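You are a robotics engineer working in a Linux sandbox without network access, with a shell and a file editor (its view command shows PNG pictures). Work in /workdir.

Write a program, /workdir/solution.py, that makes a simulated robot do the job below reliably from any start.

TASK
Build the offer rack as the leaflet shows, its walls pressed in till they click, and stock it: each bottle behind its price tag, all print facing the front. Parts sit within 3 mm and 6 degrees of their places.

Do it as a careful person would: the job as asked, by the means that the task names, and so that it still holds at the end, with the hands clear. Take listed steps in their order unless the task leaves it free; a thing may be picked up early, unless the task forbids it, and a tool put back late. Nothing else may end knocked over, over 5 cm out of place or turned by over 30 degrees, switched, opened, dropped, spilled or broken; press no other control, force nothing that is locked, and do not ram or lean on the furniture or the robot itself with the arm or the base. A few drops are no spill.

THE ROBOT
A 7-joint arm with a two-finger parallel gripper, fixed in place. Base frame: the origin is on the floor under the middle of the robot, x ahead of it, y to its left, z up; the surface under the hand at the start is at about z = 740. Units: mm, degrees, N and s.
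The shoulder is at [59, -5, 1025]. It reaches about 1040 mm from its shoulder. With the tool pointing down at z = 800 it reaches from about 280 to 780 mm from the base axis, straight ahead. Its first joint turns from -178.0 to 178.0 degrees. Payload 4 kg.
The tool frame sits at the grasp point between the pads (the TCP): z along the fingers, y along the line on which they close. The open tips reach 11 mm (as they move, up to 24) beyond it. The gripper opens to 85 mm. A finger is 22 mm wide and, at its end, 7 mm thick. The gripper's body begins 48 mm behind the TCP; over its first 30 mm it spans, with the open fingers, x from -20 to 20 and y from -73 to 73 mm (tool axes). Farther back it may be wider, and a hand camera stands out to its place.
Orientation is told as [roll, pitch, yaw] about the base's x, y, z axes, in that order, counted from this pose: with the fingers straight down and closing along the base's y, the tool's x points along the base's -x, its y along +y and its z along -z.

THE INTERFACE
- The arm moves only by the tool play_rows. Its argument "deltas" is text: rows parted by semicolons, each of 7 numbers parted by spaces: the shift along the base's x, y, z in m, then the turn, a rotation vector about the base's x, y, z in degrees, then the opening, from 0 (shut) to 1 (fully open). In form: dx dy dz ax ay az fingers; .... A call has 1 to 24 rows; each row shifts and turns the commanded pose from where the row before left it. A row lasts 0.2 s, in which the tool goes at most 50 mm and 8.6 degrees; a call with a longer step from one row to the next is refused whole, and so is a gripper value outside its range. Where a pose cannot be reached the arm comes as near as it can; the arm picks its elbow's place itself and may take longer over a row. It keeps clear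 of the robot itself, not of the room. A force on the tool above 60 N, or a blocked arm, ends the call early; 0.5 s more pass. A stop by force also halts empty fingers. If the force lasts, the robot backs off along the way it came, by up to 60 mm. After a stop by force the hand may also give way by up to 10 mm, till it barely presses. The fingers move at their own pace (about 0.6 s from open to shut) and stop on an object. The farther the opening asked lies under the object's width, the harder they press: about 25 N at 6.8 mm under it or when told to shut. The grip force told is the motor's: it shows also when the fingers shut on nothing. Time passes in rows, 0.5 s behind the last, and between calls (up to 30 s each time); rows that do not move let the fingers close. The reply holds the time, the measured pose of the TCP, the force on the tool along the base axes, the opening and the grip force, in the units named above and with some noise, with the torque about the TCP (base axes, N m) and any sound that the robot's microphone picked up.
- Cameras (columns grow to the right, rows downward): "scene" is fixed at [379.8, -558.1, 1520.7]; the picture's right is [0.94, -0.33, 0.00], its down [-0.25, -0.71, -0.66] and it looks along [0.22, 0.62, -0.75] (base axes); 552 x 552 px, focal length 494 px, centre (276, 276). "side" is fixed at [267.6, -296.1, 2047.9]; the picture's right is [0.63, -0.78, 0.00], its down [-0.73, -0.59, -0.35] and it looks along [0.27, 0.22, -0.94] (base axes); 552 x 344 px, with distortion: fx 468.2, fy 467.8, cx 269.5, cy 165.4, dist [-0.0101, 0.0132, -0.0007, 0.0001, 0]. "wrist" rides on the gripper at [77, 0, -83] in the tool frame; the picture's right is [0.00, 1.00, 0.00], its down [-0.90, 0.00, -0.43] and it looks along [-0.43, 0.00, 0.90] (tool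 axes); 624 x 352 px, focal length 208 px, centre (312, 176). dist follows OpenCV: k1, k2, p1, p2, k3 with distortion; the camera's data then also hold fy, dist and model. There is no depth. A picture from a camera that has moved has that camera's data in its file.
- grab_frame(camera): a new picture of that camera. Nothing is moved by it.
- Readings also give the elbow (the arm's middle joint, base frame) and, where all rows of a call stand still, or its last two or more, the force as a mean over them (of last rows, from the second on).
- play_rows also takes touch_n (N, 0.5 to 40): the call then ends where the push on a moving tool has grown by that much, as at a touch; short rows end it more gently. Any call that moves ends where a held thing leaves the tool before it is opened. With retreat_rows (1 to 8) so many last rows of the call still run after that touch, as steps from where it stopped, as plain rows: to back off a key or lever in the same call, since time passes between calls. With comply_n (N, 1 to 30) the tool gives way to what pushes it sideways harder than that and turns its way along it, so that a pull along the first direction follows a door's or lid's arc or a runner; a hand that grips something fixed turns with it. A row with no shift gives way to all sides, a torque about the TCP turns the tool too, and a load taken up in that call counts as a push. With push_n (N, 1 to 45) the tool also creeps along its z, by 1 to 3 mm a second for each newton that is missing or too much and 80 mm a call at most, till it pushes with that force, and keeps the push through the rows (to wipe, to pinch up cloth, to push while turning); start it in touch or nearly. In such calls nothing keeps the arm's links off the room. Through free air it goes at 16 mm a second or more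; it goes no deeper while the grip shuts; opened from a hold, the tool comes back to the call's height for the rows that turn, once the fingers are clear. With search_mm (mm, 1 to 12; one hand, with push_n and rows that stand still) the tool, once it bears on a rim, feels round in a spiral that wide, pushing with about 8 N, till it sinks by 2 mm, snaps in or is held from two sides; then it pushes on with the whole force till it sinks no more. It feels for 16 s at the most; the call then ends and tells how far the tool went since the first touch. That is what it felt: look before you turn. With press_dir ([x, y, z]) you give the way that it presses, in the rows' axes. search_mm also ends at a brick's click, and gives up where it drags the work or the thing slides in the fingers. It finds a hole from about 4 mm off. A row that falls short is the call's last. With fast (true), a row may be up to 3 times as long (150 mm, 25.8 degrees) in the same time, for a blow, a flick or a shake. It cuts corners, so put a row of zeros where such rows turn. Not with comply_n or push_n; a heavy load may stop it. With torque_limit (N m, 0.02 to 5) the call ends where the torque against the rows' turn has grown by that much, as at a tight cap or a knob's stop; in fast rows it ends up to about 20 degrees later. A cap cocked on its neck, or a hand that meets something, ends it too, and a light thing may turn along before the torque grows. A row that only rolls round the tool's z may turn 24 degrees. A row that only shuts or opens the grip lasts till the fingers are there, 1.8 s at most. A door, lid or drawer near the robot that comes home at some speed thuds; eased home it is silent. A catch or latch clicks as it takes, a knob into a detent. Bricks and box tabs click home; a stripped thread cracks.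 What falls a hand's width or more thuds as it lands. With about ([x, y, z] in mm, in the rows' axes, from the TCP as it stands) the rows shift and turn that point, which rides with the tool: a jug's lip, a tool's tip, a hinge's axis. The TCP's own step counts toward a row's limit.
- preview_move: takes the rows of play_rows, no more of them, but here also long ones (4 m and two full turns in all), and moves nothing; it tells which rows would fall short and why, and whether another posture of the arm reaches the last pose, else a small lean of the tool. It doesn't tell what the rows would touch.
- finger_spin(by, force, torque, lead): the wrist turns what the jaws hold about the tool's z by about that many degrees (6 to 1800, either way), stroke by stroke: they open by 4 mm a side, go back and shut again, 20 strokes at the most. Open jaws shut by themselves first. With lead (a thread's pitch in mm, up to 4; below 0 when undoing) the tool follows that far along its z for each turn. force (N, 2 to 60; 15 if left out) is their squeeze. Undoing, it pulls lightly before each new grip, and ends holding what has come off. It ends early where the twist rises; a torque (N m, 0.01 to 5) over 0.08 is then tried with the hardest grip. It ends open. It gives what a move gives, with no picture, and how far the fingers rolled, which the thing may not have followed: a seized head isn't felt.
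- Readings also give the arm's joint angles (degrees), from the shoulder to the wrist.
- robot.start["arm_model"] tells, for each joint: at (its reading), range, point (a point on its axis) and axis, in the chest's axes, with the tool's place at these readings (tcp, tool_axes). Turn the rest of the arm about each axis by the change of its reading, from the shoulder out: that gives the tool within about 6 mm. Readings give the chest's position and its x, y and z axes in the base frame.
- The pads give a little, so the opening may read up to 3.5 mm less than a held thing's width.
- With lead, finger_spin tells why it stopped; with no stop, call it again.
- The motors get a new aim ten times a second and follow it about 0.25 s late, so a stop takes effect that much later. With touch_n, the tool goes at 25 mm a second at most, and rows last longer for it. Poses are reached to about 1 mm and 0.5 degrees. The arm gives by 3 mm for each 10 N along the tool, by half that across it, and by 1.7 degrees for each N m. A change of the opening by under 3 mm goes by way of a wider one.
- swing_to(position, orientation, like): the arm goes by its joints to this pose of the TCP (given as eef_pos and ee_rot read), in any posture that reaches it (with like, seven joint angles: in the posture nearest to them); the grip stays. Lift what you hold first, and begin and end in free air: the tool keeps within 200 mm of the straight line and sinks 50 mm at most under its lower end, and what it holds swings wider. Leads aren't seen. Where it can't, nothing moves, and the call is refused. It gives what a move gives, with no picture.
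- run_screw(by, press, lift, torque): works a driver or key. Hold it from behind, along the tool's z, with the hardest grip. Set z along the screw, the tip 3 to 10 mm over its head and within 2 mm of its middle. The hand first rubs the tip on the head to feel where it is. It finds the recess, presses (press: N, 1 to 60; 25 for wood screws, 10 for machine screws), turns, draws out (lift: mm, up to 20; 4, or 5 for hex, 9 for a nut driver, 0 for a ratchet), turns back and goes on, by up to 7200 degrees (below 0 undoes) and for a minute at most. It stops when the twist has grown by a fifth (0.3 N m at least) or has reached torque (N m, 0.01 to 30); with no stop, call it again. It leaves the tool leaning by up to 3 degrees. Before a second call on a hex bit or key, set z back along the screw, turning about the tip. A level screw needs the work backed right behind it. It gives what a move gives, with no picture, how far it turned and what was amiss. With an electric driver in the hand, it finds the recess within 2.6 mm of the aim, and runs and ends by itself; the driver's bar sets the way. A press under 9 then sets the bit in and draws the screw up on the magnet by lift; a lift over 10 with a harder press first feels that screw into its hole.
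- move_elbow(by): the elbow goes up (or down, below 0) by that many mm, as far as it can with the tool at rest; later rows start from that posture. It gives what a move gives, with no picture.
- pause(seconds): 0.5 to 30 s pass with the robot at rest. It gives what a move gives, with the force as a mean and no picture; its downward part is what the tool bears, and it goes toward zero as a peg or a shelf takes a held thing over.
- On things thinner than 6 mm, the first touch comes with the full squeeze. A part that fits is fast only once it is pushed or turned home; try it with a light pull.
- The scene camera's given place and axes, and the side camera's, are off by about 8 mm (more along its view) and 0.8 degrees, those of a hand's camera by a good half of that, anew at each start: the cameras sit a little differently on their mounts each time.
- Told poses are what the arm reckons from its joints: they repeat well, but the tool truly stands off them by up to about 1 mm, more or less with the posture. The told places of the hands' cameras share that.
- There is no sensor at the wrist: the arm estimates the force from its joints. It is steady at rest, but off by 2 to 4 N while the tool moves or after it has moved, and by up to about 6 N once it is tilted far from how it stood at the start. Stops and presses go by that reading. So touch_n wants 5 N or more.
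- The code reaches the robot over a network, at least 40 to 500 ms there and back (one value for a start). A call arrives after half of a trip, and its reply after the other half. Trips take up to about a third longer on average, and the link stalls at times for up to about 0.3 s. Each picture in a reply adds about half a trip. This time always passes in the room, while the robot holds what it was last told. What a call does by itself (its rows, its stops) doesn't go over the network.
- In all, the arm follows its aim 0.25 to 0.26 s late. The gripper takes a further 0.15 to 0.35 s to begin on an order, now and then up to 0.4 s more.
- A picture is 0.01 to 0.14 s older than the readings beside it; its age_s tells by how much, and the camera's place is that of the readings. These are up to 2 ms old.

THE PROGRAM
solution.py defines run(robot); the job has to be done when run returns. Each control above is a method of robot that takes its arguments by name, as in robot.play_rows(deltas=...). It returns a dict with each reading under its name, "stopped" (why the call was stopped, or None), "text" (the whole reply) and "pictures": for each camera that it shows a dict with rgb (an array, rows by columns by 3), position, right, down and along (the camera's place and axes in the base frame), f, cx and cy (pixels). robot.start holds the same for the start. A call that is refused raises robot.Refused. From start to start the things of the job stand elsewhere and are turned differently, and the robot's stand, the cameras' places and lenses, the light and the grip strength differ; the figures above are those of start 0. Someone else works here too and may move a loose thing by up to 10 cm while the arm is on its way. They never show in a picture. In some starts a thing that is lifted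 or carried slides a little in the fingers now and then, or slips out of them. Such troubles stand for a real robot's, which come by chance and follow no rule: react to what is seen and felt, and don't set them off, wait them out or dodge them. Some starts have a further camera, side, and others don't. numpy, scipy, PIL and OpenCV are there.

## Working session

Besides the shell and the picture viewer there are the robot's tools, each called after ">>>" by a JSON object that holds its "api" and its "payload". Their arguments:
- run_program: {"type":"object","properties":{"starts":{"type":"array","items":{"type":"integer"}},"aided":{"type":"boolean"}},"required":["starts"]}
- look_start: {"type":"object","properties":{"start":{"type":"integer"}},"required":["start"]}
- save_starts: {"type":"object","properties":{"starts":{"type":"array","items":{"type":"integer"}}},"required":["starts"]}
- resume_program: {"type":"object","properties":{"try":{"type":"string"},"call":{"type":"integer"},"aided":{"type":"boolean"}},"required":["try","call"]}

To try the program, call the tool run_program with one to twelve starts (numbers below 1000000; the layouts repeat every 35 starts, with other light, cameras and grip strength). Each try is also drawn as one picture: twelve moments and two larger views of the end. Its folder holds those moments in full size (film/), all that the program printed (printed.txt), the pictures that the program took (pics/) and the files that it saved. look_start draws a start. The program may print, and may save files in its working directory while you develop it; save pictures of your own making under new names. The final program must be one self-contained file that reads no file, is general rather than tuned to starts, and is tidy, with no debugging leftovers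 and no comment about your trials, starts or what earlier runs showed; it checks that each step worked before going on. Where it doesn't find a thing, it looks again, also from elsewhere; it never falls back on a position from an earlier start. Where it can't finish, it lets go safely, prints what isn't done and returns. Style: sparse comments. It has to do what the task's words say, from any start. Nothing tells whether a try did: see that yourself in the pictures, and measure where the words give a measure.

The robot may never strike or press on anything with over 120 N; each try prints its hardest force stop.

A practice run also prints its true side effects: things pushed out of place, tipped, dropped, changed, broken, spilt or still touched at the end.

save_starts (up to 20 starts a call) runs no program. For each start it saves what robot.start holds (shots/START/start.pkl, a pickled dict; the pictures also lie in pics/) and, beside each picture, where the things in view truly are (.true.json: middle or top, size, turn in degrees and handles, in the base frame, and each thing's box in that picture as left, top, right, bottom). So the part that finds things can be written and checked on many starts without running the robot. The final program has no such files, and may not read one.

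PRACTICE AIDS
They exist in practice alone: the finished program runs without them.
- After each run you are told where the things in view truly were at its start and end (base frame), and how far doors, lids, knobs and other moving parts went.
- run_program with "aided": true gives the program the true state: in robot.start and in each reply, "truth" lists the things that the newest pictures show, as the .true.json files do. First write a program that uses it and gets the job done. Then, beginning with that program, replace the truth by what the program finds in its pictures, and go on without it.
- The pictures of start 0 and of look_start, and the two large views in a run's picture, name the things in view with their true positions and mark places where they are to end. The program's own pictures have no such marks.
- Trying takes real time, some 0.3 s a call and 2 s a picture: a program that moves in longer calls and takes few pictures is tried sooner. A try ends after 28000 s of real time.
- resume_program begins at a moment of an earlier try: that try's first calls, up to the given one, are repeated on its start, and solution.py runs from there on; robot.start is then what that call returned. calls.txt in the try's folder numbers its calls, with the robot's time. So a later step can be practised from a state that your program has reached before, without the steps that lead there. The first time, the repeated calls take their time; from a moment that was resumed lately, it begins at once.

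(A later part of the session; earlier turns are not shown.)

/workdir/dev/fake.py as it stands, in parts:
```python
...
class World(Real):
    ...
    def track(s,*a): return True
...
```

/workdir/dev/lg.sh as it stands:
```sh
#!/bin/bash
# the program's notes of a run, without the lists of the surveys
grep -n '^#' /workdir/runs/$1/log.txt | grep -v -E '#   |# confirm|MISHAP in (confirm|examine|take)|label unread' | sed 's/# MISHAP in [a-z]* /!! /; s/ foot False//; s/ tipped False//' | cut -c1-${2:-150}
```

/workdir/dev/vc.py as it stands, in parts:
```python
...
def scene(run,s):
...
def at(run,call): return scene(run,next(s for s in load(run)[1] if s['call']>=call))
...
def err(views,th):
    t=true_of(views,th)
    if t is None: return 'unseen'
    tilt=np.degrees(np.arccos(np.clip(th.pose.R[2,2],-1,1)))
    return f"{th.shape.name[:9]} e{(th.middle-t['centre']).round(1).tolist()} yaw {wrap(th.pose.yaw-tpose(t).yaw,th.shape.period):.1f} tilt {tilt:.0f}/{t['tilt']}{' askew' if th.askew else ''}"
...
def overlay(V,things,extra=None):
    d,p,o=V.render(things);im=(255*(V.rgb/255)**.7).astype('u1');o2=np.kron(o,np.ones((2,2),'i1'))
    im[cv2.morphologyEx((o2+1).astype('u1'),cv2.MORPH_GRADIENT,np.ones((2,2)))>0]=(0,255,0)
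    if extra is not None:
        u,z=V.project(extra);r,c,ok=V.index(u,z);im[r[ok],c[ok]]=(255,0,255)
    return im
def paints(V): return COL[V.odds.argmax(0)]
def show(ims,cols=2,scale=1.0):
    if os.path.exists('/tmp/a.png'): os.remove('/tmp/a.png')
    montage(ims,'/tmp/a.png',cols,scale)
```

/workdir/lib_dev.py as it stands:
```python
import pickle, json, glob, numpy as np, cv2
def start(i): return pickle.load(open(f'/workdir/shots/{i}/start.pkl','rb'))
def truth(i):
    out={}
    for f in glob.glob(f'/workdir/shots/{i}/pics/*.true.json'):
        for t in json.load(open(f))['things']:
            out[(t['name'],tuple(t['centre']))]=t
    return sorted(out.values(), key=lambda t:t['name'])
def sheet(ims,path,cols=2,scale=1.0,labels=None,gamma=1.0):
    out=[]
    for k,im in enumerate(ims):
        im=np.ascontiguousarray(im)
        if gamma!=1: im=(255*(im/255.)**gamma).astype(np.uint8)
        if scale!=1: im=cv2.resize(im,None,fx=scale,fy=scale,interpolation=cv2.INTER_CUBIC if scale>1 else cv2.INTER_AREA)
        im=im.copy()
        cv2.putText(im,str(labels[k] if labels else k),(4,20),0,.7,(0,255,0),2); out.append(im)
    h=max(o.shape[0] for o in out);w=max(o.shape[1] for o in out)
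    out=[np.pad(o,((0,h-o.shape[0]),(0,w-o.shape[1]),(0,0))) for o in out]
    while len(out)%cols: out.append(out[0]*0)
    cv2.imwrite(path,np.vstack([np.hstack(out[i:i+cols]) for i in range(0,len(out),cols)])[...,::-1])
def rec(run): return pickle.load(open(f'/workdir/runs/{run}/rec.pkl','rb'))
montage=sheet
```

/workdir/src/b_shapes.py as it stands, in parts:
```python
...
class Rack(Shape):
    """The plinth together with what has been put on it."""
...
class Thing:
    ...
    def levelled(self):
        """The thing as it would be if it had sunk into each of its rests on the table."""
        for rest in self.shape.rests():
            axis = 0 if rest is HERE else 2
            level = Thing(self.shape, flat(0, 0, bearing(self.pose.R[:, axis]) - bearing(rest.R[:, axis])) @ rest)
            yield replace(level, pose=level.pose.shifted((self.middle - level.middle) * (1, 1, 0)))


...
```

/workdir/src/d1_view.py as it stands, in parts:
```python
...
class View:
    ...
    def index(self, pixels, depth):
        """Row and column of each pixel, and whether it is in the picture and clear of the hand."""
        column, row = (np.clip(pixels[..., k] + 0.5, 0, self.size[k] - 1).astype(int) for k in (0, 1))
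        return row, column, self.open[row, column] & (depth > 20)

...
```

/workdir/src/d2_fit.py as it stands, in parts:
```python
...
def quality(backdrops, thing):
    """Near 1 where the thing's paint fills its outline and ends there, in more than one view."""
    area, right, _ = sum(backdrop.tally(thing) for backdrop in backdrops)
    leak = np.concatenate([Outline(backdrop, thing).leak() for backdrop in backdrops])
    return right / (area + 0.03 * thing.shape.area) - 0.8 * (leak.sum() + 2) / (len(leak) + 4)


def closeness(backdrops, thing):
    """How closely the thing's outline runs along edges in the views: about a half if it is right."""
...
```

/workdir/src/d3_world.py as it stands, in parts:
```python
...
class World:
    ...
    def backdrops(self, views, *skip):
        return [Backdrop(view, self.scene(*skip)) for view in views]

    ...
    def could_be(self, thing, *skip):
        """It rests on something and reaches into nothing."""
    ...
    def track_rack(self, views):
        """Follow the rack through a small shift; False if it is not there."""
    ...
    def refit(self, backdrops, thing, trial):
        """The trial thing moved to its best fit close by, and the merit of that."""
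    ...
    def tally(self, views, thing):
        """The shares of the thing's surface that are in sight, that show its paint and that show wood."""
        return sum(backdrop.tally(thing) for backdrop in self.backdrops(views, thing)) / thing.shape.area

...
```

```bash
cd /workdir && cat /tmp/fk_after19.out; sed -n 1,251p src/d2_fit.py
```

```text
# ---------------------------------------------------------------- fitting shapes to pictures

SHIFT_AND_TURN = np.array([1, 1, 1, 1.5, 1.5, 1.5])
RANDOM = np.random.default_rng(0)


class Backdrop:
    """A view together with what the known things already account for in it."""

    def __init__(self, view, known):
        self.view = view
        self.depth, self.paint, _ = view.render(known)

    @cached_property
    def sight(self):
        """How deep the view is clear at each pixel."""
        return (cv2.resize(self.depth, self.view.size, interpolation=cv2.INTER_NEAREST) * np.where(self.view.open, 1, -1)).ravel() + 3

    @cached_property
    def known(self):
        """For each paint, the pixels at and around known things of that paint."""
        wide = [cv2.dilate(np.uint8(self.paint == paint), np.ones((3, 3))) for paint in range(OTHER + 1)]
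        return np.repeat(np.repeat(np.array(wide, bool), 2, 1), 2, 2)

    @cached_property
    def gain(self):
        """What each pixel says for a new thing of each paint."""
        return np.minimum(self.view.odds - 0.35 * self.telling, np.float32(1) - self.known * np.float32(0.95)).ravel()

    @cached_property
    def telling(self):
        """For each paint, how far each pixel can speak against it: shade between things and glare on grey do not."""
        odds, behind = self.view.odds, np.repeat(np.repeat(self.paint, 2, 0), 2, 1)
        telling = np.repeat(1 - odds[DARK:DARK + 1] * (behind > WOOD), len(odds), 0)
        telling[WHITE], telling[DARK] = 1 - odds[DARK], 1 - odds[WHITE] * (behind == WOOD)
        return telling

    def weigh(self, patches, p, R):
        """For each pose and patch: the area in sight, as large as it looks, and the pixel's number."""
        view, (points, areas, _) = self.view, patches
        lens = np.r_[np.c_[view.focal * np.eye(2), view.centre + 0.5], [UP]] @ view.camera.R.T
        to_picture = np.concatenate([lens @ R, ((p - view.camera.p) @ lens.T)[..., None]], 2).astype(np.float32)
        column, row, depth = to_picture.transpose(1, 0, 2) @ np.c_[points, np.ones(len(points))].T.astype(np.float32)
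        eye = np.einsum("pi,pij->pj", view.camera.p - p, R)
        distance = np.linalg.norm(eye - points.mean(0), axis=1)[:, None]
        eye = np.c_[eye, -np.ones(len(p))] / distance * (distance.mean() / distance) ** 2
        facing = eye.astype(np.float32) @ np.c_[areas, dot(areas, points)].T.astype(np.float32)
        depth = np.maximum(depth, 0.1)
        column, row = (np.clip(a / depth, 0, size - 1).astype(np.int32) for a, size in zip((column, row), view.size.tolist()))
        pixel = row * int(view.size[0]) + column
        return np.maximum(facing, 0) * (self.sight.take(pixel) > depth), pixel

    def score(self, patches, p, R):
        """The area that shows the right paint, less that which shows another."""
        area, pixel = self.weigh(patches, p, R)
        return np.einsum("ps,ps->p", area, self.gain.take(pixel + (patches[2] * len(self.sight)).astype(np.int32)))

    def tally(self, thing):
        """The thing's area in sight against another paint, and how much of that shows its own, and bare wood."""
        patches, view = thing.shape.patches, self.view
        area, pixel = (a[0] for a in self.weigh(patches, thing.pose.p[None], thing.pose.R[None]))
        row, column = np.divmod(pixel, view.size[0])
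        own = patches[2], row, column
        return np.array([self.telling[own], view.odds[own], view.odds[WOOD, row, column]]) @ (area * ~self.known[own])


def search(patches, backdrops, poses, freedom, spreads, middle, axes=np.eye(3)):
    """Improve on the best of the poses by ever smaller random steps about their point `middle`."""
    p, R = poses.p.reshape(-1, 3), poses.R.reshape(-1, 3, 3)
    for k, spread in enumerate((*spreads, 0)):
        share = 70 if len(p) > 400 else 200 if spread else len(patches[0])
        few = [part[:share] for part in patches]
        scores = sum(backdrop.score(few, p, R) for backdrop in backdrops) * len(patches[0]) / len(few[0])
        order = np.argsort(-scores)
        if not spread:
            return scores[order[0]], Pose(p[order[0]], R[order[0]])
        kept = order[:max(3, 16 >> k)]
        pick = np.resize(kept, 200 if freedom.all() else 110)
        steps = RANDOM.normal(size=(len(pick), 6)) * spread * freedom * SHIFT_AND_TURN @ np.kron(np.eye(2), axes.T)
        steps[:len(kept)] = 0
        turned = Rotation.from_rotvec(steps[:, 3:], degrees=True).as_matrix() @ R[pick]
        p, R = p[pick] + steps[:, :3] + (R[pick] - turned) @ middle, turned


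class Outline:
    """The edges of a thing that a view can show, with their pixels and outward normals."""

    def __init__(self, backdrop, thing):
        view, shape, pose = backdrop.view, thing.shape, thing.pose
        points, along, a, b = shape.edges
        eye = pose.inverse() @ view.camera
        to_eye = unit(eye.p - points)
        face_a, face_b = dot(a, to_eye), dot(b, to_eye)
        rim = face_a * face_b < 0
        crease = (np.minimum(face_a, face_b) > 0.12) & (abs(dot(a, b) - 0.85) > 0.149) & shape.creases_show
        pixels, depth = view.project(pose.apply(points))
        tangent = view.project(pose.apply(points + along))[0] - pixels
        normal = unit(tangent)[:, ::-1] * (1, -1)
        outward = view.project(pose.apply(points + unit(a + b)))[0] - pixels
        normal *= np.where(dot(normal, outward) < 0, -1, 1)[:, None]
        keep = (rim | crease) & (abs(dot(along, to_eye)) < 0.96)
        for offset in (-3, 3):
            row, column, clear = view.index(pixels + offset * normal, depth)
            keep &= clear & (backdrop.depth[row // 2, column // 2] > depth - 5)
        paint = shape.paint(points - 0.3 * np.where((face_a > face_b)[:, None], b, a))
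        keep &= ~rim | (backdrop.paint[row // 2, column // 2] != paint)
        k = np.flatnonzero(keep)
        rays = np.c_[(pixels[k] + 1.5 * normal[k] * rim[k, None] - view.centre) / view.focal, np.ones(len(k))] @ eye.R.T
        own = np.min([solid.hit(eye.p, rays) for solid in shape.solids], 0)
        k = k[np.where(rim[k], np.isinf(own), own > depth[k] - 2)]
        self.view, self.points, self.rim, self.paint = view, pose.apply(points[k]), rim[k], paint[k]
        self.pixels, self.depth, self.normal = pixels[k], depth[k], normal[k]
        self.backdrop, self.behind = backdrop, backdrop.paint[row[k] // 2, column[k] // 2]
        self.length = np.minimum(np.linalg.norm(tangent[k], axis=1) * shape.edge_step / 3, 1)

    def leak(self):
        """Just outside the outline: how far each pixel is from what should lie behind the thing."""
        row, column, _ = self.view.index(self.pixels + 3 * self.normal, self.depth)
        odds, k = self.view.odds[:, row, column], np.arange(len(row))
        expected = self.backdrop.known[:, row, column]
        expected[WOOD] = True
        expected[DARK] |= (self.behind > WOOD) & (self.paint != DARK)
        return np.where(self.behind < 0, odds[self.paint, k], 1 - (odds * expected).sum(0))[self.rim]

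    def own_paint(self, offsets):
        where = self.pixels[:, None] + offsets[:, None] * self.normal[:, None]
        row, column, _ = self.view.index(where, self.depth[:, None])
        return self.view.odds[self.paint[:, None], row, column]

    def match(self, reach):
        """How far outward each edge lies in the picture, and how sure that is."""
        offsets = np.arange(-reach - 2, reach + 2.1, 0.5)
        line = self.pixels[:, None] + offsets[:, None] * self.normal[:, None]
        aside = self.normal[:, None, ::-1] * (1, -1)
        profile = sum(self.view.sample(self.view.channels, line + k * aside) for k in (-1, 0, 1)) / 3
        slope = np.linalg.norm(gaussian_filter1d(profile, 1.3, axis=1, order=1), axis=2)
        strength = slope / (slope + 0.05 * profile.mean((1, 2))[:, None] + 1)
        drop = np.clip(self.own_paint(offsets - 1.5) - self.own_paint(offsets + 2), 0, 1)
        strength *= np.where(self.rim[:, None], 0.15 + 0.85 * drop, 0.8 * (reach < 3.5))
        peak = (slope > np.roll(slope, 1, 1)) & (slope >= np.roll(slope, -1, 1)) & (abs(offsets) <= reach)
        strength *= peak
        k, best = np.arange(len(slope)), np.argmax(strength * np.exp(-(offsets / reach) ** 2 * 0.7), 1).clip(1, len(offsets) - 2)
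        before, at, after = (slope[k, best + i] for i in (-1, 0, 1))
        return offsets[best] + np.clip(0.25 * (before - after) / (before - 2 * at + after - 1e-6), -0.3, 0.3), strength[k, best] ** 2 * self.length

    def leverage(self, pivot):
        """Pixels outward for each mm of shift and each degree of turn about the pivot."""
        view = self.view
        inward = -dot(self.normal, self.pixels - view.centre)
        shift = np.c_[self.normal * view.focal, inward] / self.depth[:, None] @ view.camera.R.T
        return np.c_[shift, np.radians(np.cross(self.points - pivot, shift))]


def solve(jacobian, offsets, weights, spread, scale, so_far=0):
    """A robust least-squares step; the whole way from the start is weighed by its spread."""
    jacobian, drawn = jacobian * spread, so_far / np.where(spread > 0, spread, 1)
    step = np.zeros(len(spread))
    for width in (2 * scale, scale, scale):
        trust = weights / (1 + ((offsets - jacobian @ step) / width) ** 2) / max(scale, 0.7) ** 2
        normal = jacobian.T @ (jacobian * trust[:, None]) + np.eye(len(spread))
        step = np.linalg.solve(normal, jacobian.T @ (trust * offsets) - drawn)
    return step * spread


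def about(pivot, step):
    """The motion of a step that turns about the pivot."""
    return Pose(pivot, np.eye(3)).stepped(step) @ Pose(-pivot, np.eye(3))


def refine(views, group, others, spread, reaches=(4, 2.5, 2), axes=np.eye(3), pivot=None):
    """Move the things of a group as one till their edges meet those in the views."""
    pivot = group[0].middle if pivot is None else pivot
    frame, so_far = np.kron(np.eye(2), axes), np.zeros(6)
    for reach in reaches:
        outlines = [Outline(Backdrop(view, [other for other in (*others, *group) if other is not thing]), thing)
                    for view, thing in product(views, group)]
        outlines = [outline for outline in outlines if len(outline.points)]
        if not outlines:
            break
        offsets, weights = np.hstack([outline.match(reach) for outline in outlines])
        jacobian = np.vstack([outline.leverage(pivot) for outline in outlines]) @ frame
        step = solve(jacobian, offsets, weights, spread, reach / 4, so_far)
        so_far += step
        for thing in group:
            thing.pose = about(pivot, frame @ step) @ thing.pose
    return so_far


def quality(backdrops, thing):
    """Near 1 where the thing's paint fills its outline and ends there, in more than one view."""
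    area, right, _ = sum(backdrop.tally(thing) for backdrop in backdrops)
    leak = np.concatenate([Outline(backdrop, thing).leak() for backdrop in backdrops])
    return right / (area + 0.03 * thing.shape.area) - 0.8 * (leak.sum() + 2) / (len(leak) + 4)


def closeness(backdrops, thing):
    """How closely the thing's outline runs along edges in the views: about a half if it is right."""
    outlines = [Outline(backdrop, thing) for backdrop in backdrops]
    met = 0
    for outline in outlines:
        if len(outline.points):
            offsets, weights = outline.match(2)
            met += np.sqrt(weights * outline.length) @ np.exp(-(offsets / 1.3) ** 2)
    return met / (sum(outline.length.sum() for outline in outlines) + 2)


def pocket_contrast(backdrops, plinth):
    """How closely the plinth's darker patches agree with its pockets."""
    top = sheet((-71, -81, PLINTH_TOP), (142, 0, 0), (0, 162, 0), 2.5)
    pocket = np.any([(abs(top[:, :2] - (x, y)) < (w / 2, d / 2)).all(1) for x, y, w, d in PLINTH.pockets], 0)
    total = 0
    for backdrop in backdrops:
        view = backdrop.view
        pixels, depth = view.project(plinth.pose.apply(top))
        row, column, clear = view.index(pixels, depth)
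        clear &= view.odds[[WHITE, DARK]][:, row, column].sum(0) > 0.5
        if min(clear[pocket].mean(), clear[~pocket].mean()) > 0.3:
            total -= clear.mean() * np.corrcoef(view.channels[row, column, 1][clear], pocket[clear])[0, 1]
    return total


def read_label(backdrops, bottle, favour):
    """By what angle the bottle's label is turned from its pose, and how well it fits then. Small turns get the favour."""
    angles, heights = np.arange(-179, 180, 2.0), np.arange(17.5, 54, 1.5)[:, None]
    outward = rot(2, angles - 90)[:, :, 0]
    points = bottle.pose.apply(Bottle.radius * outward + heights[..., None] * UP)
    model = sum(light * np.clip((b - a) / 4 + 0.5 - abs(angles - (a + b) / 2) / 2, 0, 1) * (low <= heights) * (heights <= high)
                for a, b, low, high, light in bottle.shape.blocks)
    model = gaussian_filter1d(model, 1.2, axis=1, mode="wrap")
    turned = np.array([np.roll(model, k, 1).ravel() for k in range(-90, 90)])
    agree, model_spread, seen_spread = np.zeros(180), np.full(180, 0.5), 0.05
    for backdrop in backdrops:
        view = backdrop.view
        pixels, depth = view.project(points)
        row, column, clear = view.index(pixels, depth)
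        nearest = cv2.erode(backdrop.depth, np.ones((3, 3)))[row // 2, column // 2]
        facing = dot(outward @ bottle.pose.R.T, unit(view.camera.p - points))
        weight = (clear * (nearest > depth - 3) * np.maximum(facing - 0.15, 0) * np.minimum(200 / depth, 1.3) ** 2).ravel()
        if weight.sum() > 10:
            red, green, blue = view.sample(view.channels, pixels).reshape(-1, 3).T + 5
            pale = np.minimum(green / np.maximum(red, blue), 1)
            pale -= pale @ weight / weight.sum()
            agree += turned @ (weight * pale)
            model_spread += turned ** 2 @ weight - (turned @ weight) ** 2 / weight.sum()
            seen_spread += pale ** 2 @ weight
    fit = agree / np.sqrt(model_spread * seen_spread)
    k = (fit + favour * (abs(np.arange(-180, 180, 2)) < 22)).argmax()
    before, at, after = fit.take([k - 1, k, k + 1], mode="wrap")
    return 2 * (k - 90) + np.clip((before - after) / (before - 2 * at + after - 1e-9), -1, 1), at
```

```bash
cd /workdir && sed -n 706,732p runs/019_start148/log.txt | cut -c1-200; echo; sed -n 812,900p runs/019_start145/log.txt | cut -c1-190
```

```text
528 t1123.7 swing<travel<travel<views_from<survey  [512.4, 462.5, 1070.2] [0.1, 11.8, -138.0] F[3.0, -0.7, -0.4] g85.1/0.1 q[45, 40, -3, 45, 3, 83, -5]  
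529 PIC
# label unread 6
# label unread 6
# found 6 missing [] 
#   plinth at [428, 315, 751] e[-1.0, -0.4, 0.0] yaw 0.3 tilt 0/0 
#   leaflet [-2.0, -0.0, -1.0] 
#   leaflet [92.0, -839.0, -1.0] 
#   lutein bottle at [522, 54, 782] e[-0.8, 0.4, 0.5] yaw 1.3 tilt 0/0 
#   lutein bottle at [552, 136, 782] e[-1.1, 0.4, 0.5] yaw -1.1 tilt 0/0 
#   iron bottle at [645, 143, 782] e[-0.9, 0.1, 0.5] yaw -0.9 tilt 0/0 
#   iron bottle at [434, 154, 782] e[-1.1, 0.8, 0.5] yaw -0.4 tilt 0/0 
#   lutein price tag at [477, 232, 770] e[-2.1, 2.5, 12.0] yaw -2.6 tilt 0/0
530 t1131.5 swing<travel<travel<views_from<examine  [501.1, 114.0, 862.5] [0.1, -8.0, -162.8] F[1.6, 0.5, -1.0] g85.1/0.1 q[15, 37, 0, 91, 0, 60, 2]  
531 PIC
532 t1134.2 follow<go<travel<travel  [428.4, 252.2, 896.8] [-10.8, -14.5, -116.5] F[2.6, 1.2, -2.1] g85.1/0.0 q[25, 41, -13, 80, 6, 78, 23]  
533 PIC
# confirm 2 lutein price tag at [479, 231, 759] e[-0.5, 0.8, 0.9] yaw -0.1 tilt 2/0 askew
# examined 2 lutein price tag at [479, 231, 759] e[-0.5, 0.8, 0.9] yaw -0.1 tilt 2/0 askew
534 t1141.5 grip<drag<perform  [427.5, 253.2, 896.5] [-10.8, -14.5, -116.5] F[2.0, -0.4, -1.8] g0.0/14.7 q[25, 41, -14, 80, 6, 78, 23]  
535 t1143.1 follow<go<travel<travel  [479.0, 230.7, 836.2] [-0.1, 0.0, -152.2] F[0.9, -0.4, 1.1] g0.0/15.4 q[27, 37, -3, 97, 2, 46, -3]  
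536 t1145.5 follow<approach<drag {'touch_n': 5} [477.9, 230.4, 803.5] [0.0, 0.0, -152.1] F[-0.1, 0.2, -0.5] g0.0/14.4 q[27, 40, -3, 99, 3, 42, -3]  
537 t1146.5 follow<approach<drag {'touch_n': 5} [478.5, 230.8, 800.1] [0.0, 0.0, -152.1] F[1.5, -1.3, -0.2] g0.0/14.9 q[27, 40, -3, 99, 3, 41, -3]  stopped in row 3: touch; the commanded pose now lies
538 t1148.3 follow<drag<perform {'push_n': 8} [516.3, 215.3, 798.1] [0.0, -0.1, -152.1] F[1.5, 0.2, 2.7] g0.0/14.5 q[23, 43, -3, 93, 3, 44, 0]  
539 t1149.7 follow<withdraw<drag  [515.4, 215.6, 838.5] [0.0, 0.0, -152.1] F[0.8, 0.5, -0.5] g0.0/14.7 q[23, 39, -3, 91, 3, 50, 0]  
# dragged lutein price tag [37.0, -15.0, 0.0] cost 4 lean 0
540 t1152.3 follow<go<travel<travel  [395.4, 245.2, 847.3] [0.3, 0.1, -115.8] F[1.8, 0.1, -1.0] g0.0/15.0 q[26, 30, -14, 109, 11, 42, 18]  

# ACCEPT 8 6 True off [-0.7, 1.4, -0.0] -0.3 true ([-0.9, 1.4, 0.5], 0, 0)
607 t1370.6 swing<travel<travel<views_from<examine  [558.9, 153.5, 894.0] [11.6, 13.7, 58.9] F[-1.2, 0.0, -2.0] g85.1/0.0 q[18, 50, 2, 60, -1, 88, -139]  
608 PIC
609 t1377.7 swing<travel<travel<views_from<examine  [426.2, 272.0, 905.7] [0.0, -17.9, -167.6] F[-0.1, 0.0, -2.8] g85.1/0.0 q[32, 40, 0, 79, -6, 78, -18]  
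610 PIC
# confirm 2 lutein bottle at [446, 153, 804] e[-0.2, -0.7, -0.5] yaw -0.7 tilt 0/0
# examined 2 lutein bottle at [446, 153, 804] e[-0.2, -0.7, -0.5] yaw -0.7 tilt 0/0
# ACCEPT 9 6 True off [-1.7, 0.7, -0.0] 0.1 true ([-1.6, 0.5, 0.5], 1, 0)
611 t1381.2 swing<travel<travel<views_from<examine  [542.1, 281.2, 902.1] [-0.1, -0.2, 147.5] F[-1.6, 0.8, -2.3] g85.1/0.1 q[30, 40, 1, 75, -1, 65, -62]  
612 PIC
613 t1384.3 swing<travel<travel<views_from<examine  [477.8, 288.5, 901.2] [1.9, -17.9, -167.9] F[-0.3, -1.0, -2.0] g85.1/0.1 q[31, 47, -2, 64, -3, 86, -19]  
614 PIC
# MISHAP in confirm the plinth is not where it was
# MISHAP in examine the plinth is not where it was
615 t1385.7 follow<withdraw<recover  [476.9, 288.2, 926.3] [1.9, -17.9, -168.0] F[-0.6, -0.5, -2.9] g85.1/0.2 q[31, 46, -2, 63, -3, 89, -20]  
616 t1394.9 swing<travel<travel<views_from<survey  [430.1, 131.6, 1060.1] [0.2, 0.1, -11.0] F[-1.3, -0.1, -0.8] g85.1/0.0 q[17, 12, -3, 90, 0, 78, 149]  
617 PIC
618 t1397.3 swing<travel<travel<views_from<survey  [300.2, 334.6, 1060.1] [-0.2, -0.1, 20.0] F[-1.3, 0.0, 0.1] g85.1/0.1 q[52, 14, -3, 87, 1, 78, 145]  
619 PIC
620 t1401.2 swing<travel<travel<views_from<survey  [436.4, -108.6, 1060.5] [-0.1, 0.2, -42.1] F[-0.4, 0.0, -0.7] g85.1/0.1 q[-16, 12, 0, 90, 0, 78, 154]  
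621 PIC
622 t1409.9 swing<travel<travel<views_from<survey  [686.1, -71.8, 1069.8] [0.1, 12.2, 174.0] F[-1.2, -0.7, -0.1] g85.1/0.0 q[-6, 36, 1, 52, 0, 80, 1]  
623 PIC
624 t1412.0 swing<travel<travel<views_from<survey  [655.9, 213.6, 1069.6] [0.4, 11.8, -162.0] F[-0.9, -1.6, -1.3] g85.1/0.1 q[20, 37, -1, 50, 1, 81, -2]  
625 PIC
626 t1414.2 swing<travel<travel<views_from<survey  [512.2, 462.5, 1069.9] [0.0, 11.9, -138.0] F[-0.5, -1.1, -1.7] g85.1/0.1 q[45, 40, -2, 46, 2, 83, -4]  
627 PIC
# found 7 missing [] 
#   plinth at [486, 134, 751] e[-0.2, -0.4, 0.0] yaw 0.1 tilt 0/0 
#   leaflet unseen 
#   leaflet unseen 
#   lutein bottle at [498, 166, 804] e[-0.9, -0.5, -0.5] yaw 0.8 tilt 0/0
628 t1424.2 swing<travel<travel<views_from<examine  [594.5, 273.5, 904.5] [16.4, -6.8, 131.0] F[-1.2, -1.0, -0.7] g85.1/0.0 q[26, 64, 3, 27, -4, 106, -74]  
629 t1425.2 follow<go<travel<travel  [594.4, 273.3, 866.2] [16.8, -7.0, 131.0] F[0.2, -0.3, -0.2] g85.1/0.2 q[26, 66, 3, 31, -4, 101, -73]  
630 PIC
631 t1426.3 follow<go<travel<travel  [594.8, 273.5, 905.0] [16.7, -7.0, 131.0] F[-1.9, 0.5, -2.1] g85.1/0.1 q[26, 65, 3, 26, -5, 107, -74]  
632 t1429.1 swing<travel<travel<views_from<examine  [506.8, 296.9, 890.6] [7.0, -16.6, 175.9] F[0.4, 0.4, -2.2] g85.1/0.1 q[31, 52, 0, 56, -4, 89, -34]  
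633 PIC
# MISHAP in confirm the plinth is not where it was
# MISHAP in examine the plinth is not where it was
# MISHAP in advance the plinth is not where it was
634 t1430.6 follow<withdraw<recover  [507.0, 297.1, 916.0] [7.0, -16.5, 175.8] F[-2.3, -0.6, -3.7] g85.1/0.0 q[31, 51, 0, 54, -4, 93, -34]  
635 t1440.6 swing<travel<travel<views_from<survey  [430.5, 132.0, 1059.7] [-0.1, -0.1, -11.2] F[-1.5, 0.0, -2.0] g85.1/0.1 q[17, 12, -3, 90, 1, 78, 149]  
636 PIC
637 t1443.0 swing<travel<travel<views_from<survey  [300.7, 334.9, 1060.2] [-0.3, -0.1, 20.0] F[-0.6, -0.5, -2.1] g85.1/0.1 q[52, 15, -3, 87, 1, 79, 145]  
638 PIC
639 t1447.0 swing<travel<travel<views_from<survey  [436.1, -108.7, 1060.2] [-0.2, 0.1, -41.9] F[-0.3, 0.0, -1.9] g85.1/0.0 q[-15, 12, 1, 91, 0, 78, 155]  
640 PIC
641 t1455.7 swing<travel<travel<views_from<survey  [686.4, -71.7, 1069.9] [0.0, 12.2, 174.0] F[-1.3, -1.3, -1.4] g85.1/0.2 q[-6, 37, 0, 52, 0, 80, 1]  
642 PIC
643 t1457.9 swing<travel<travel<views_from<survey  [656.0, 214.1, 1070.1] [0.2, 12.1, -162.1] F[-0.3, -0.9, -1.2] g85.1/0.0 q[19, 37, -2, 50, 2, 80, -3]  
644 PIC
645 t1460.2 swing<travel<travel<views_from<survey  [512.7, 462.5, 1070.3] [0.0, 12.0, -137.9] F[-0.9, -1.2, -1.0] g85.1/0.0 q[45, 40, -2, 46, 2, 83, -5]  
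646 PIC
# found 8 missing [] 
#   plinth at [486, 133, 751] e[-0.2, -0.5, 0.0] yaw 0.1 tilt 0/0 
#   leaflet unseen 
#   leaflet unseen 
#   lutein bottle at [498, 166, 804] e[-0.9, -0.8, -0.5] yaw -1.1 tilt 0/0
647 t1471.5 swing<travel<travel<views_from<examine  [594.0, 273.4, 904.6] [16.7, -7.1, 131.2] F[-0.7, 0.9, -1.8] g85.1/0.1 q[26, 65, 0, 26, -2, 107, -74]  
648 t1472.5 follow<go<travel<travel  [594.0, 273.7, 866.0] [16.7, -7.1, 131.2] F[-1.8, -0.5, -1.9] g85.1/0.1 q[26, 66, 0, 31, -2, 101, -74]  
649 PIC
650 t1473.7 follow<go<travel<travel  [594.0, 273.3, 903.9] [16.6, -7.0, 131.2] F[-1.3, 0.0, -2.1] g85.1/0.1 q[26, 65, 0, 26, -3, 107, -74]  
651 t1477.5 swing<travel<travel<views_from<examine  [498.3, 58.0, 918.5] [6.9, -16.4, 175.7] F[1.2, 1.0, -0.9] g85.1/0.1 q[9, 38, -1, 80, 4, 80, -14]  
652 PIC
# confirm 2 lutein bottle at [499, 167, 804] e[-0.4, -0.4, -0.5] yaw -1.1 tilt 0/0
# examined 2 lutein bottle at [499, 167, 804] e[-0.4, -0.4, -0.5] yaw -0.3 tilt 0/0
# ACCEPT 10 2 True off [0.1, -0.1, -0.0] -1.4 true ([0.1, -0.1, 0.5], -1, 0)
653 t1479.0 follow<go<travel<travel  [498.3, 58.5, 956.1] [6.9, -16.4, 175.7] F[-1.0, -0.6, -3.7] g85.1/0.0 q[9, 35, -1, 77, 4, 86, -14]  
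654 t1487.9 swing<travel<travel<run<run  [430.7, 131.9, 1060.0] [0.1, 0.2, -11.1] F[-0.3, -0.5, -0.8] g85.1/0.1 q[17, 12, -2, 90, 0, 78, 149]  
655 PIC
```

```bash
cd /workdir && cat > /tmp/t1.py <<'E'
exec(open('/workdir/dev/vc.py').read())
ims=[]
for call in (615,634,653):
    w,views,th,held=at('019_start145',call)
    print(call,err(views,w.plinth),err(views,th))
    ok=w.track_rack(views)
    rack=[w.plinth]+[t for t in w.seated if t.shape.clicks]
    whole=Thing(Rack(rack[1:]),w.plinth.pose)
    print(ok,err(views,w.plinth),[ (b.tally(whole)/whole.shape.area).round(3) for b in w.backdrops(views,*rack)])
    if call<650:
        for v in views: ims+= [overlay(v,w.scene()),paints(v)]
show(ims,2,0.9)
E
python3 /tmp/t1.py
```

```text
615 plinth e[0.1, -0.4, 0.0] yaw 0.1 tilt 0/0 lutein bo e[-0.4, 0.1, -0.5] yaw 0.7 tilt 0/0
False plinth e[-0.4, -0.5, 0.0] yaw 0.1 tilt 0/0 [array([0.1 , 0.07, 0.01]), array([0.11, 0.07, 0.02])]
634 plinth e[-0.2, -0.4, 0.0] yaw 0.1 tilt 0/0 lutein bo e[-0.9, -0.5, -0.5] yaw 0.8 tilt 0/0
False plinth e[-0.3, -0.6, 0.0] yaw 0.1 tilt 0/0 [array([0.09, 0.05, 0.02]), array([0.1 , 0.06, 0.02])]
653 plinth e[-0.2, -0.5, 0.0] yaw 0.1 tilt 0/0 lutein bo e[-0.9, -0.8, -0.5] yaw -1.1 tilt 0/0
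True plinth e[-0.3, -0.4, 0.0] yaw 0.1 tilt 0/0 [array([0.09, 0.05, 0.02]), array([0.07, 0.06, 0.  ])]
```

View /tmp/a.png

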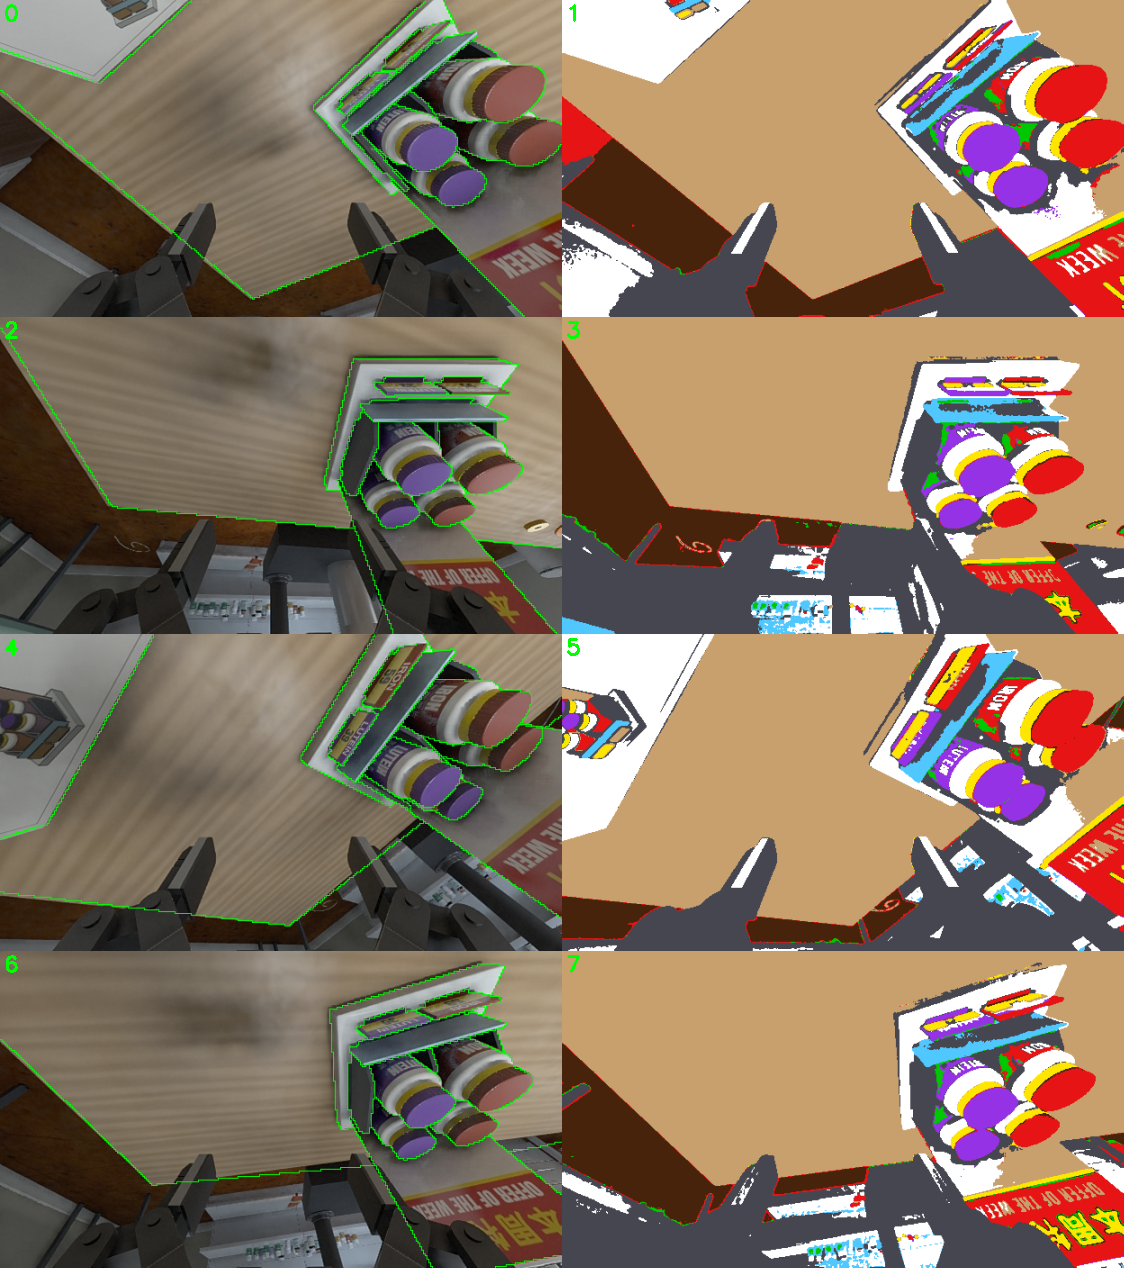

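```bash
cd /workdir && cat > /tmp/t2.py <<'E'
exec(open('/workdir/dev/vc.py').read())
w,views,th,held=at('019_start148',534)
print(err(views,th))
b=w.backdrops(views,th)
for k in range(4):
    t=replace(th); w.things[w.things.index(th)]=t
    print(w.track(views,t),err(views,t),quality(b,t),closeness(b,t))
    for l in t.levelled():
        m,f=w.refit(b,t,l);print('   ',round(m,2),err(views,f),w.could_be(f,t))
    w.things[w.things.index(t)]=th
ims=[]
for v in views: ims+= [overlay(v,w.scene()),paints(v)]
show(ims,2,0.9)
E
python3 /tmp/t2.py; dev/lg.sh 019_start140 150 | sed -n 50,100p; cat /tmp/fk_after19.out
```

```text
lutein pr e[-2.1, 2.5, 12.0] yaw -2.6 tilt 0/0
True lutein pr e[-0.5, 0.9, 0.9] yaw -0.1 tilt 2/0 askew 0.6997049514956005 0.602147293907742
    1.14 lutein pr e[-0.6, 1.1, 0.0] yaw -0.3 tilt 0/0 True
    0.25 lutein pr e[1.3, 1.9, -14.1] yaw 17.2 tilt 100/0 True
    0.45 lutein pr e[-6.4, 12.3, -14.1] yaw 179.3 tilt 100/0 True
True lutein pr e[-0.5, 0.9, 0.9] yaw -0.1 tilt 2/0 askew 0.6996233845987195 0.6024862015851516
    1.14 lutein pr e[-0.6, 1.1, 0.0] yaw -0.3 tilt 0/0 True
    0.26 lutein pr e[4.8, 3.9, -14.1] yaw 15.2 tilt 100/0 True
    0.48 lutein pr e[-11.2, 10.9, -14.1] yaw 177.5 tilt 100/0 True
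True lutein pr e[-0.5, 0.9, 0.9] yaw -0.1 tilt 2/0 askew 0.6995563087285097 0.6025619847359849
    1.14 lutein pr e[-0.6, 1.1, 0.0] yaw -0.3 tilt 0/0 True
    0.5 lutein pr e[-1.1, -1.9, -14.1] yaw 1.3 tilt 100/0 True
    0.48 lutein pr e[-11.5, 10.6, -14.1] yaw 179.0 tilt 100/0 True
True lutein pr e[-0.5, 0.9, 0.9] yaw -0.1 tilt 2/0 askew 0.6996241005588587 0.6024934549331894
    1.14 lutein pr e[-0.6, 1.1, 0.0] yaw -0.3 tilt 0/0 True
    0.27 lutein pr e[5.2, 3.7, -14.1] yaw 15.9 tilt 100/0 True
    0.46 lutein pr e[-6.8, 12.2, -14.1] yaw 179.8 tilt 100/0 True
613:# examined 2 iron bottle at [544, 54, 804] e[-1.4, -0.2, -0.5] yaw -1.5 tilt 0/0
614:# ACCEPT 7 1 False off [1.1, 2.5, 0.0] 3.5 true ([1.5, 3.2, 0.5], 5, 0)
626:# took iron bottle lean 30 cost 0.7 gap 60
639:# examined 2 iron bottle at [542, 55, 804] e[-1.5, -0.8, -0.5] yaw -0.8 tilt 0/0
640:# ACCEPT 7 2 True off [-0.1, 0.2, 0.0] 0.1 true ([-0.1, 0.9, 0.5], 1, 0)
651:!! the iron bottle is not where it was
666:# found 7 missing [] 
681:!! the iron bottle is not where it was
696:# found 8 missing [] 
727:# examined 5 iron bottle at [713, -438, 782] e[41.7, -350.0, -22.5] yaw -146.9 tilt 0/0
743:!! the fingers missed the iron bottle
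760:# found 6 missing [] 
790:# examined 5 iron bottle at [713, -436, 782] e[42.2, -347.7, -22.5] yaw 174.0 tilt 0/0
804:!! the fingers missed the iron bottle
821:# found 6 missing [] 
849:# examined 5 iron bottle at [713, -435, 782] e[42.0, -347.0, -22.5] yaw 174.0 tilt 0/0
864:!! the fingers missed the iron bottle
881:# found 6 missing [] 
908:# examined 5 iron bottle at [714, -430, 782] e[43.2, -342.4, -22.5] yaw 177.4 tilt 0/0
924:!! the fingers missed the iron bottle
941:# found 6 missing [] 
971:# examined 5 iron bottle at [714, -434, 782] e[42.5, -346.4, -22.5] yaw 176.0 tilt 0/0
985:!! the fingers missed the iron bottle
1002:# found 6 missing [] 
1030:# examined 5 iron bottle at [714, -432, 782] e[43.0, -343.9, -22.5] yaw -172.4 tilt 0/0
1044:!! the fingers missed the iron bottle
1061:# found 6 missing [] 
1088:# examined 5 iron bottle at [713, -435, 782] e[42.3, -346.9, -22.5] yaw -166.8 tilt 0/0
1104:!! the fingers missed the iron bottle
1121:# found 6 missing [] 
1149:# examined 5 iron bottle at [713, -435, 782] e[42.4, -347.2, -22.5] yaw 174.3 tilt 0/0
1163:!! the fingers missed the iron bottle
1180:# found 6 missing [] 
1211:# examined 5 iron bottle at [713, -433, 782] e[42.5, -345.0, -22.5] yaw -167.6 tilt 0/0
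1226:!! the fingers missed the iron bottle
1243:# found 6 missing [] 
1272:# examined 5 iron bottle at [713, -436, 782] e[42.3, -348.0, -22.5] yaw -147.7 tilt 0/0
1286:!! the fingers missed the iron bottle
1303:# found 6 missing [] 
1316:# examined 2 iron bottle at [714, -433, 782] e[43.0, -345.4, -22.5] yaw -169.2 tilt 0/0
1331:!! the fingers missed the iron bottle
1348:# found 6 missing [] 
1378:# examined 5 iron bottle at [714, -433, 782] e[42.7, -344.7, -22.5] yaw 176.8 tilt 0/0
1392:!! the fingers missed the iron bottle
1409:# found 6 missing [] 
1423:# examined 2 iron bottle at [714, -434, 782] e[42.7, -346.3, -22.5] yaw -173.9 tilt 0/0
1438:!! the fingers missed the iron bottle
1455:# found 6 missing [] 
1482:# examined 5 iron bottle at [714, -430, 782] e[43.2, -342.3, -22.5] yaw 176.3 tilt 0/0
1498:!! the fingers missed the iron bottle
1515:# found 6 missing [] 
```

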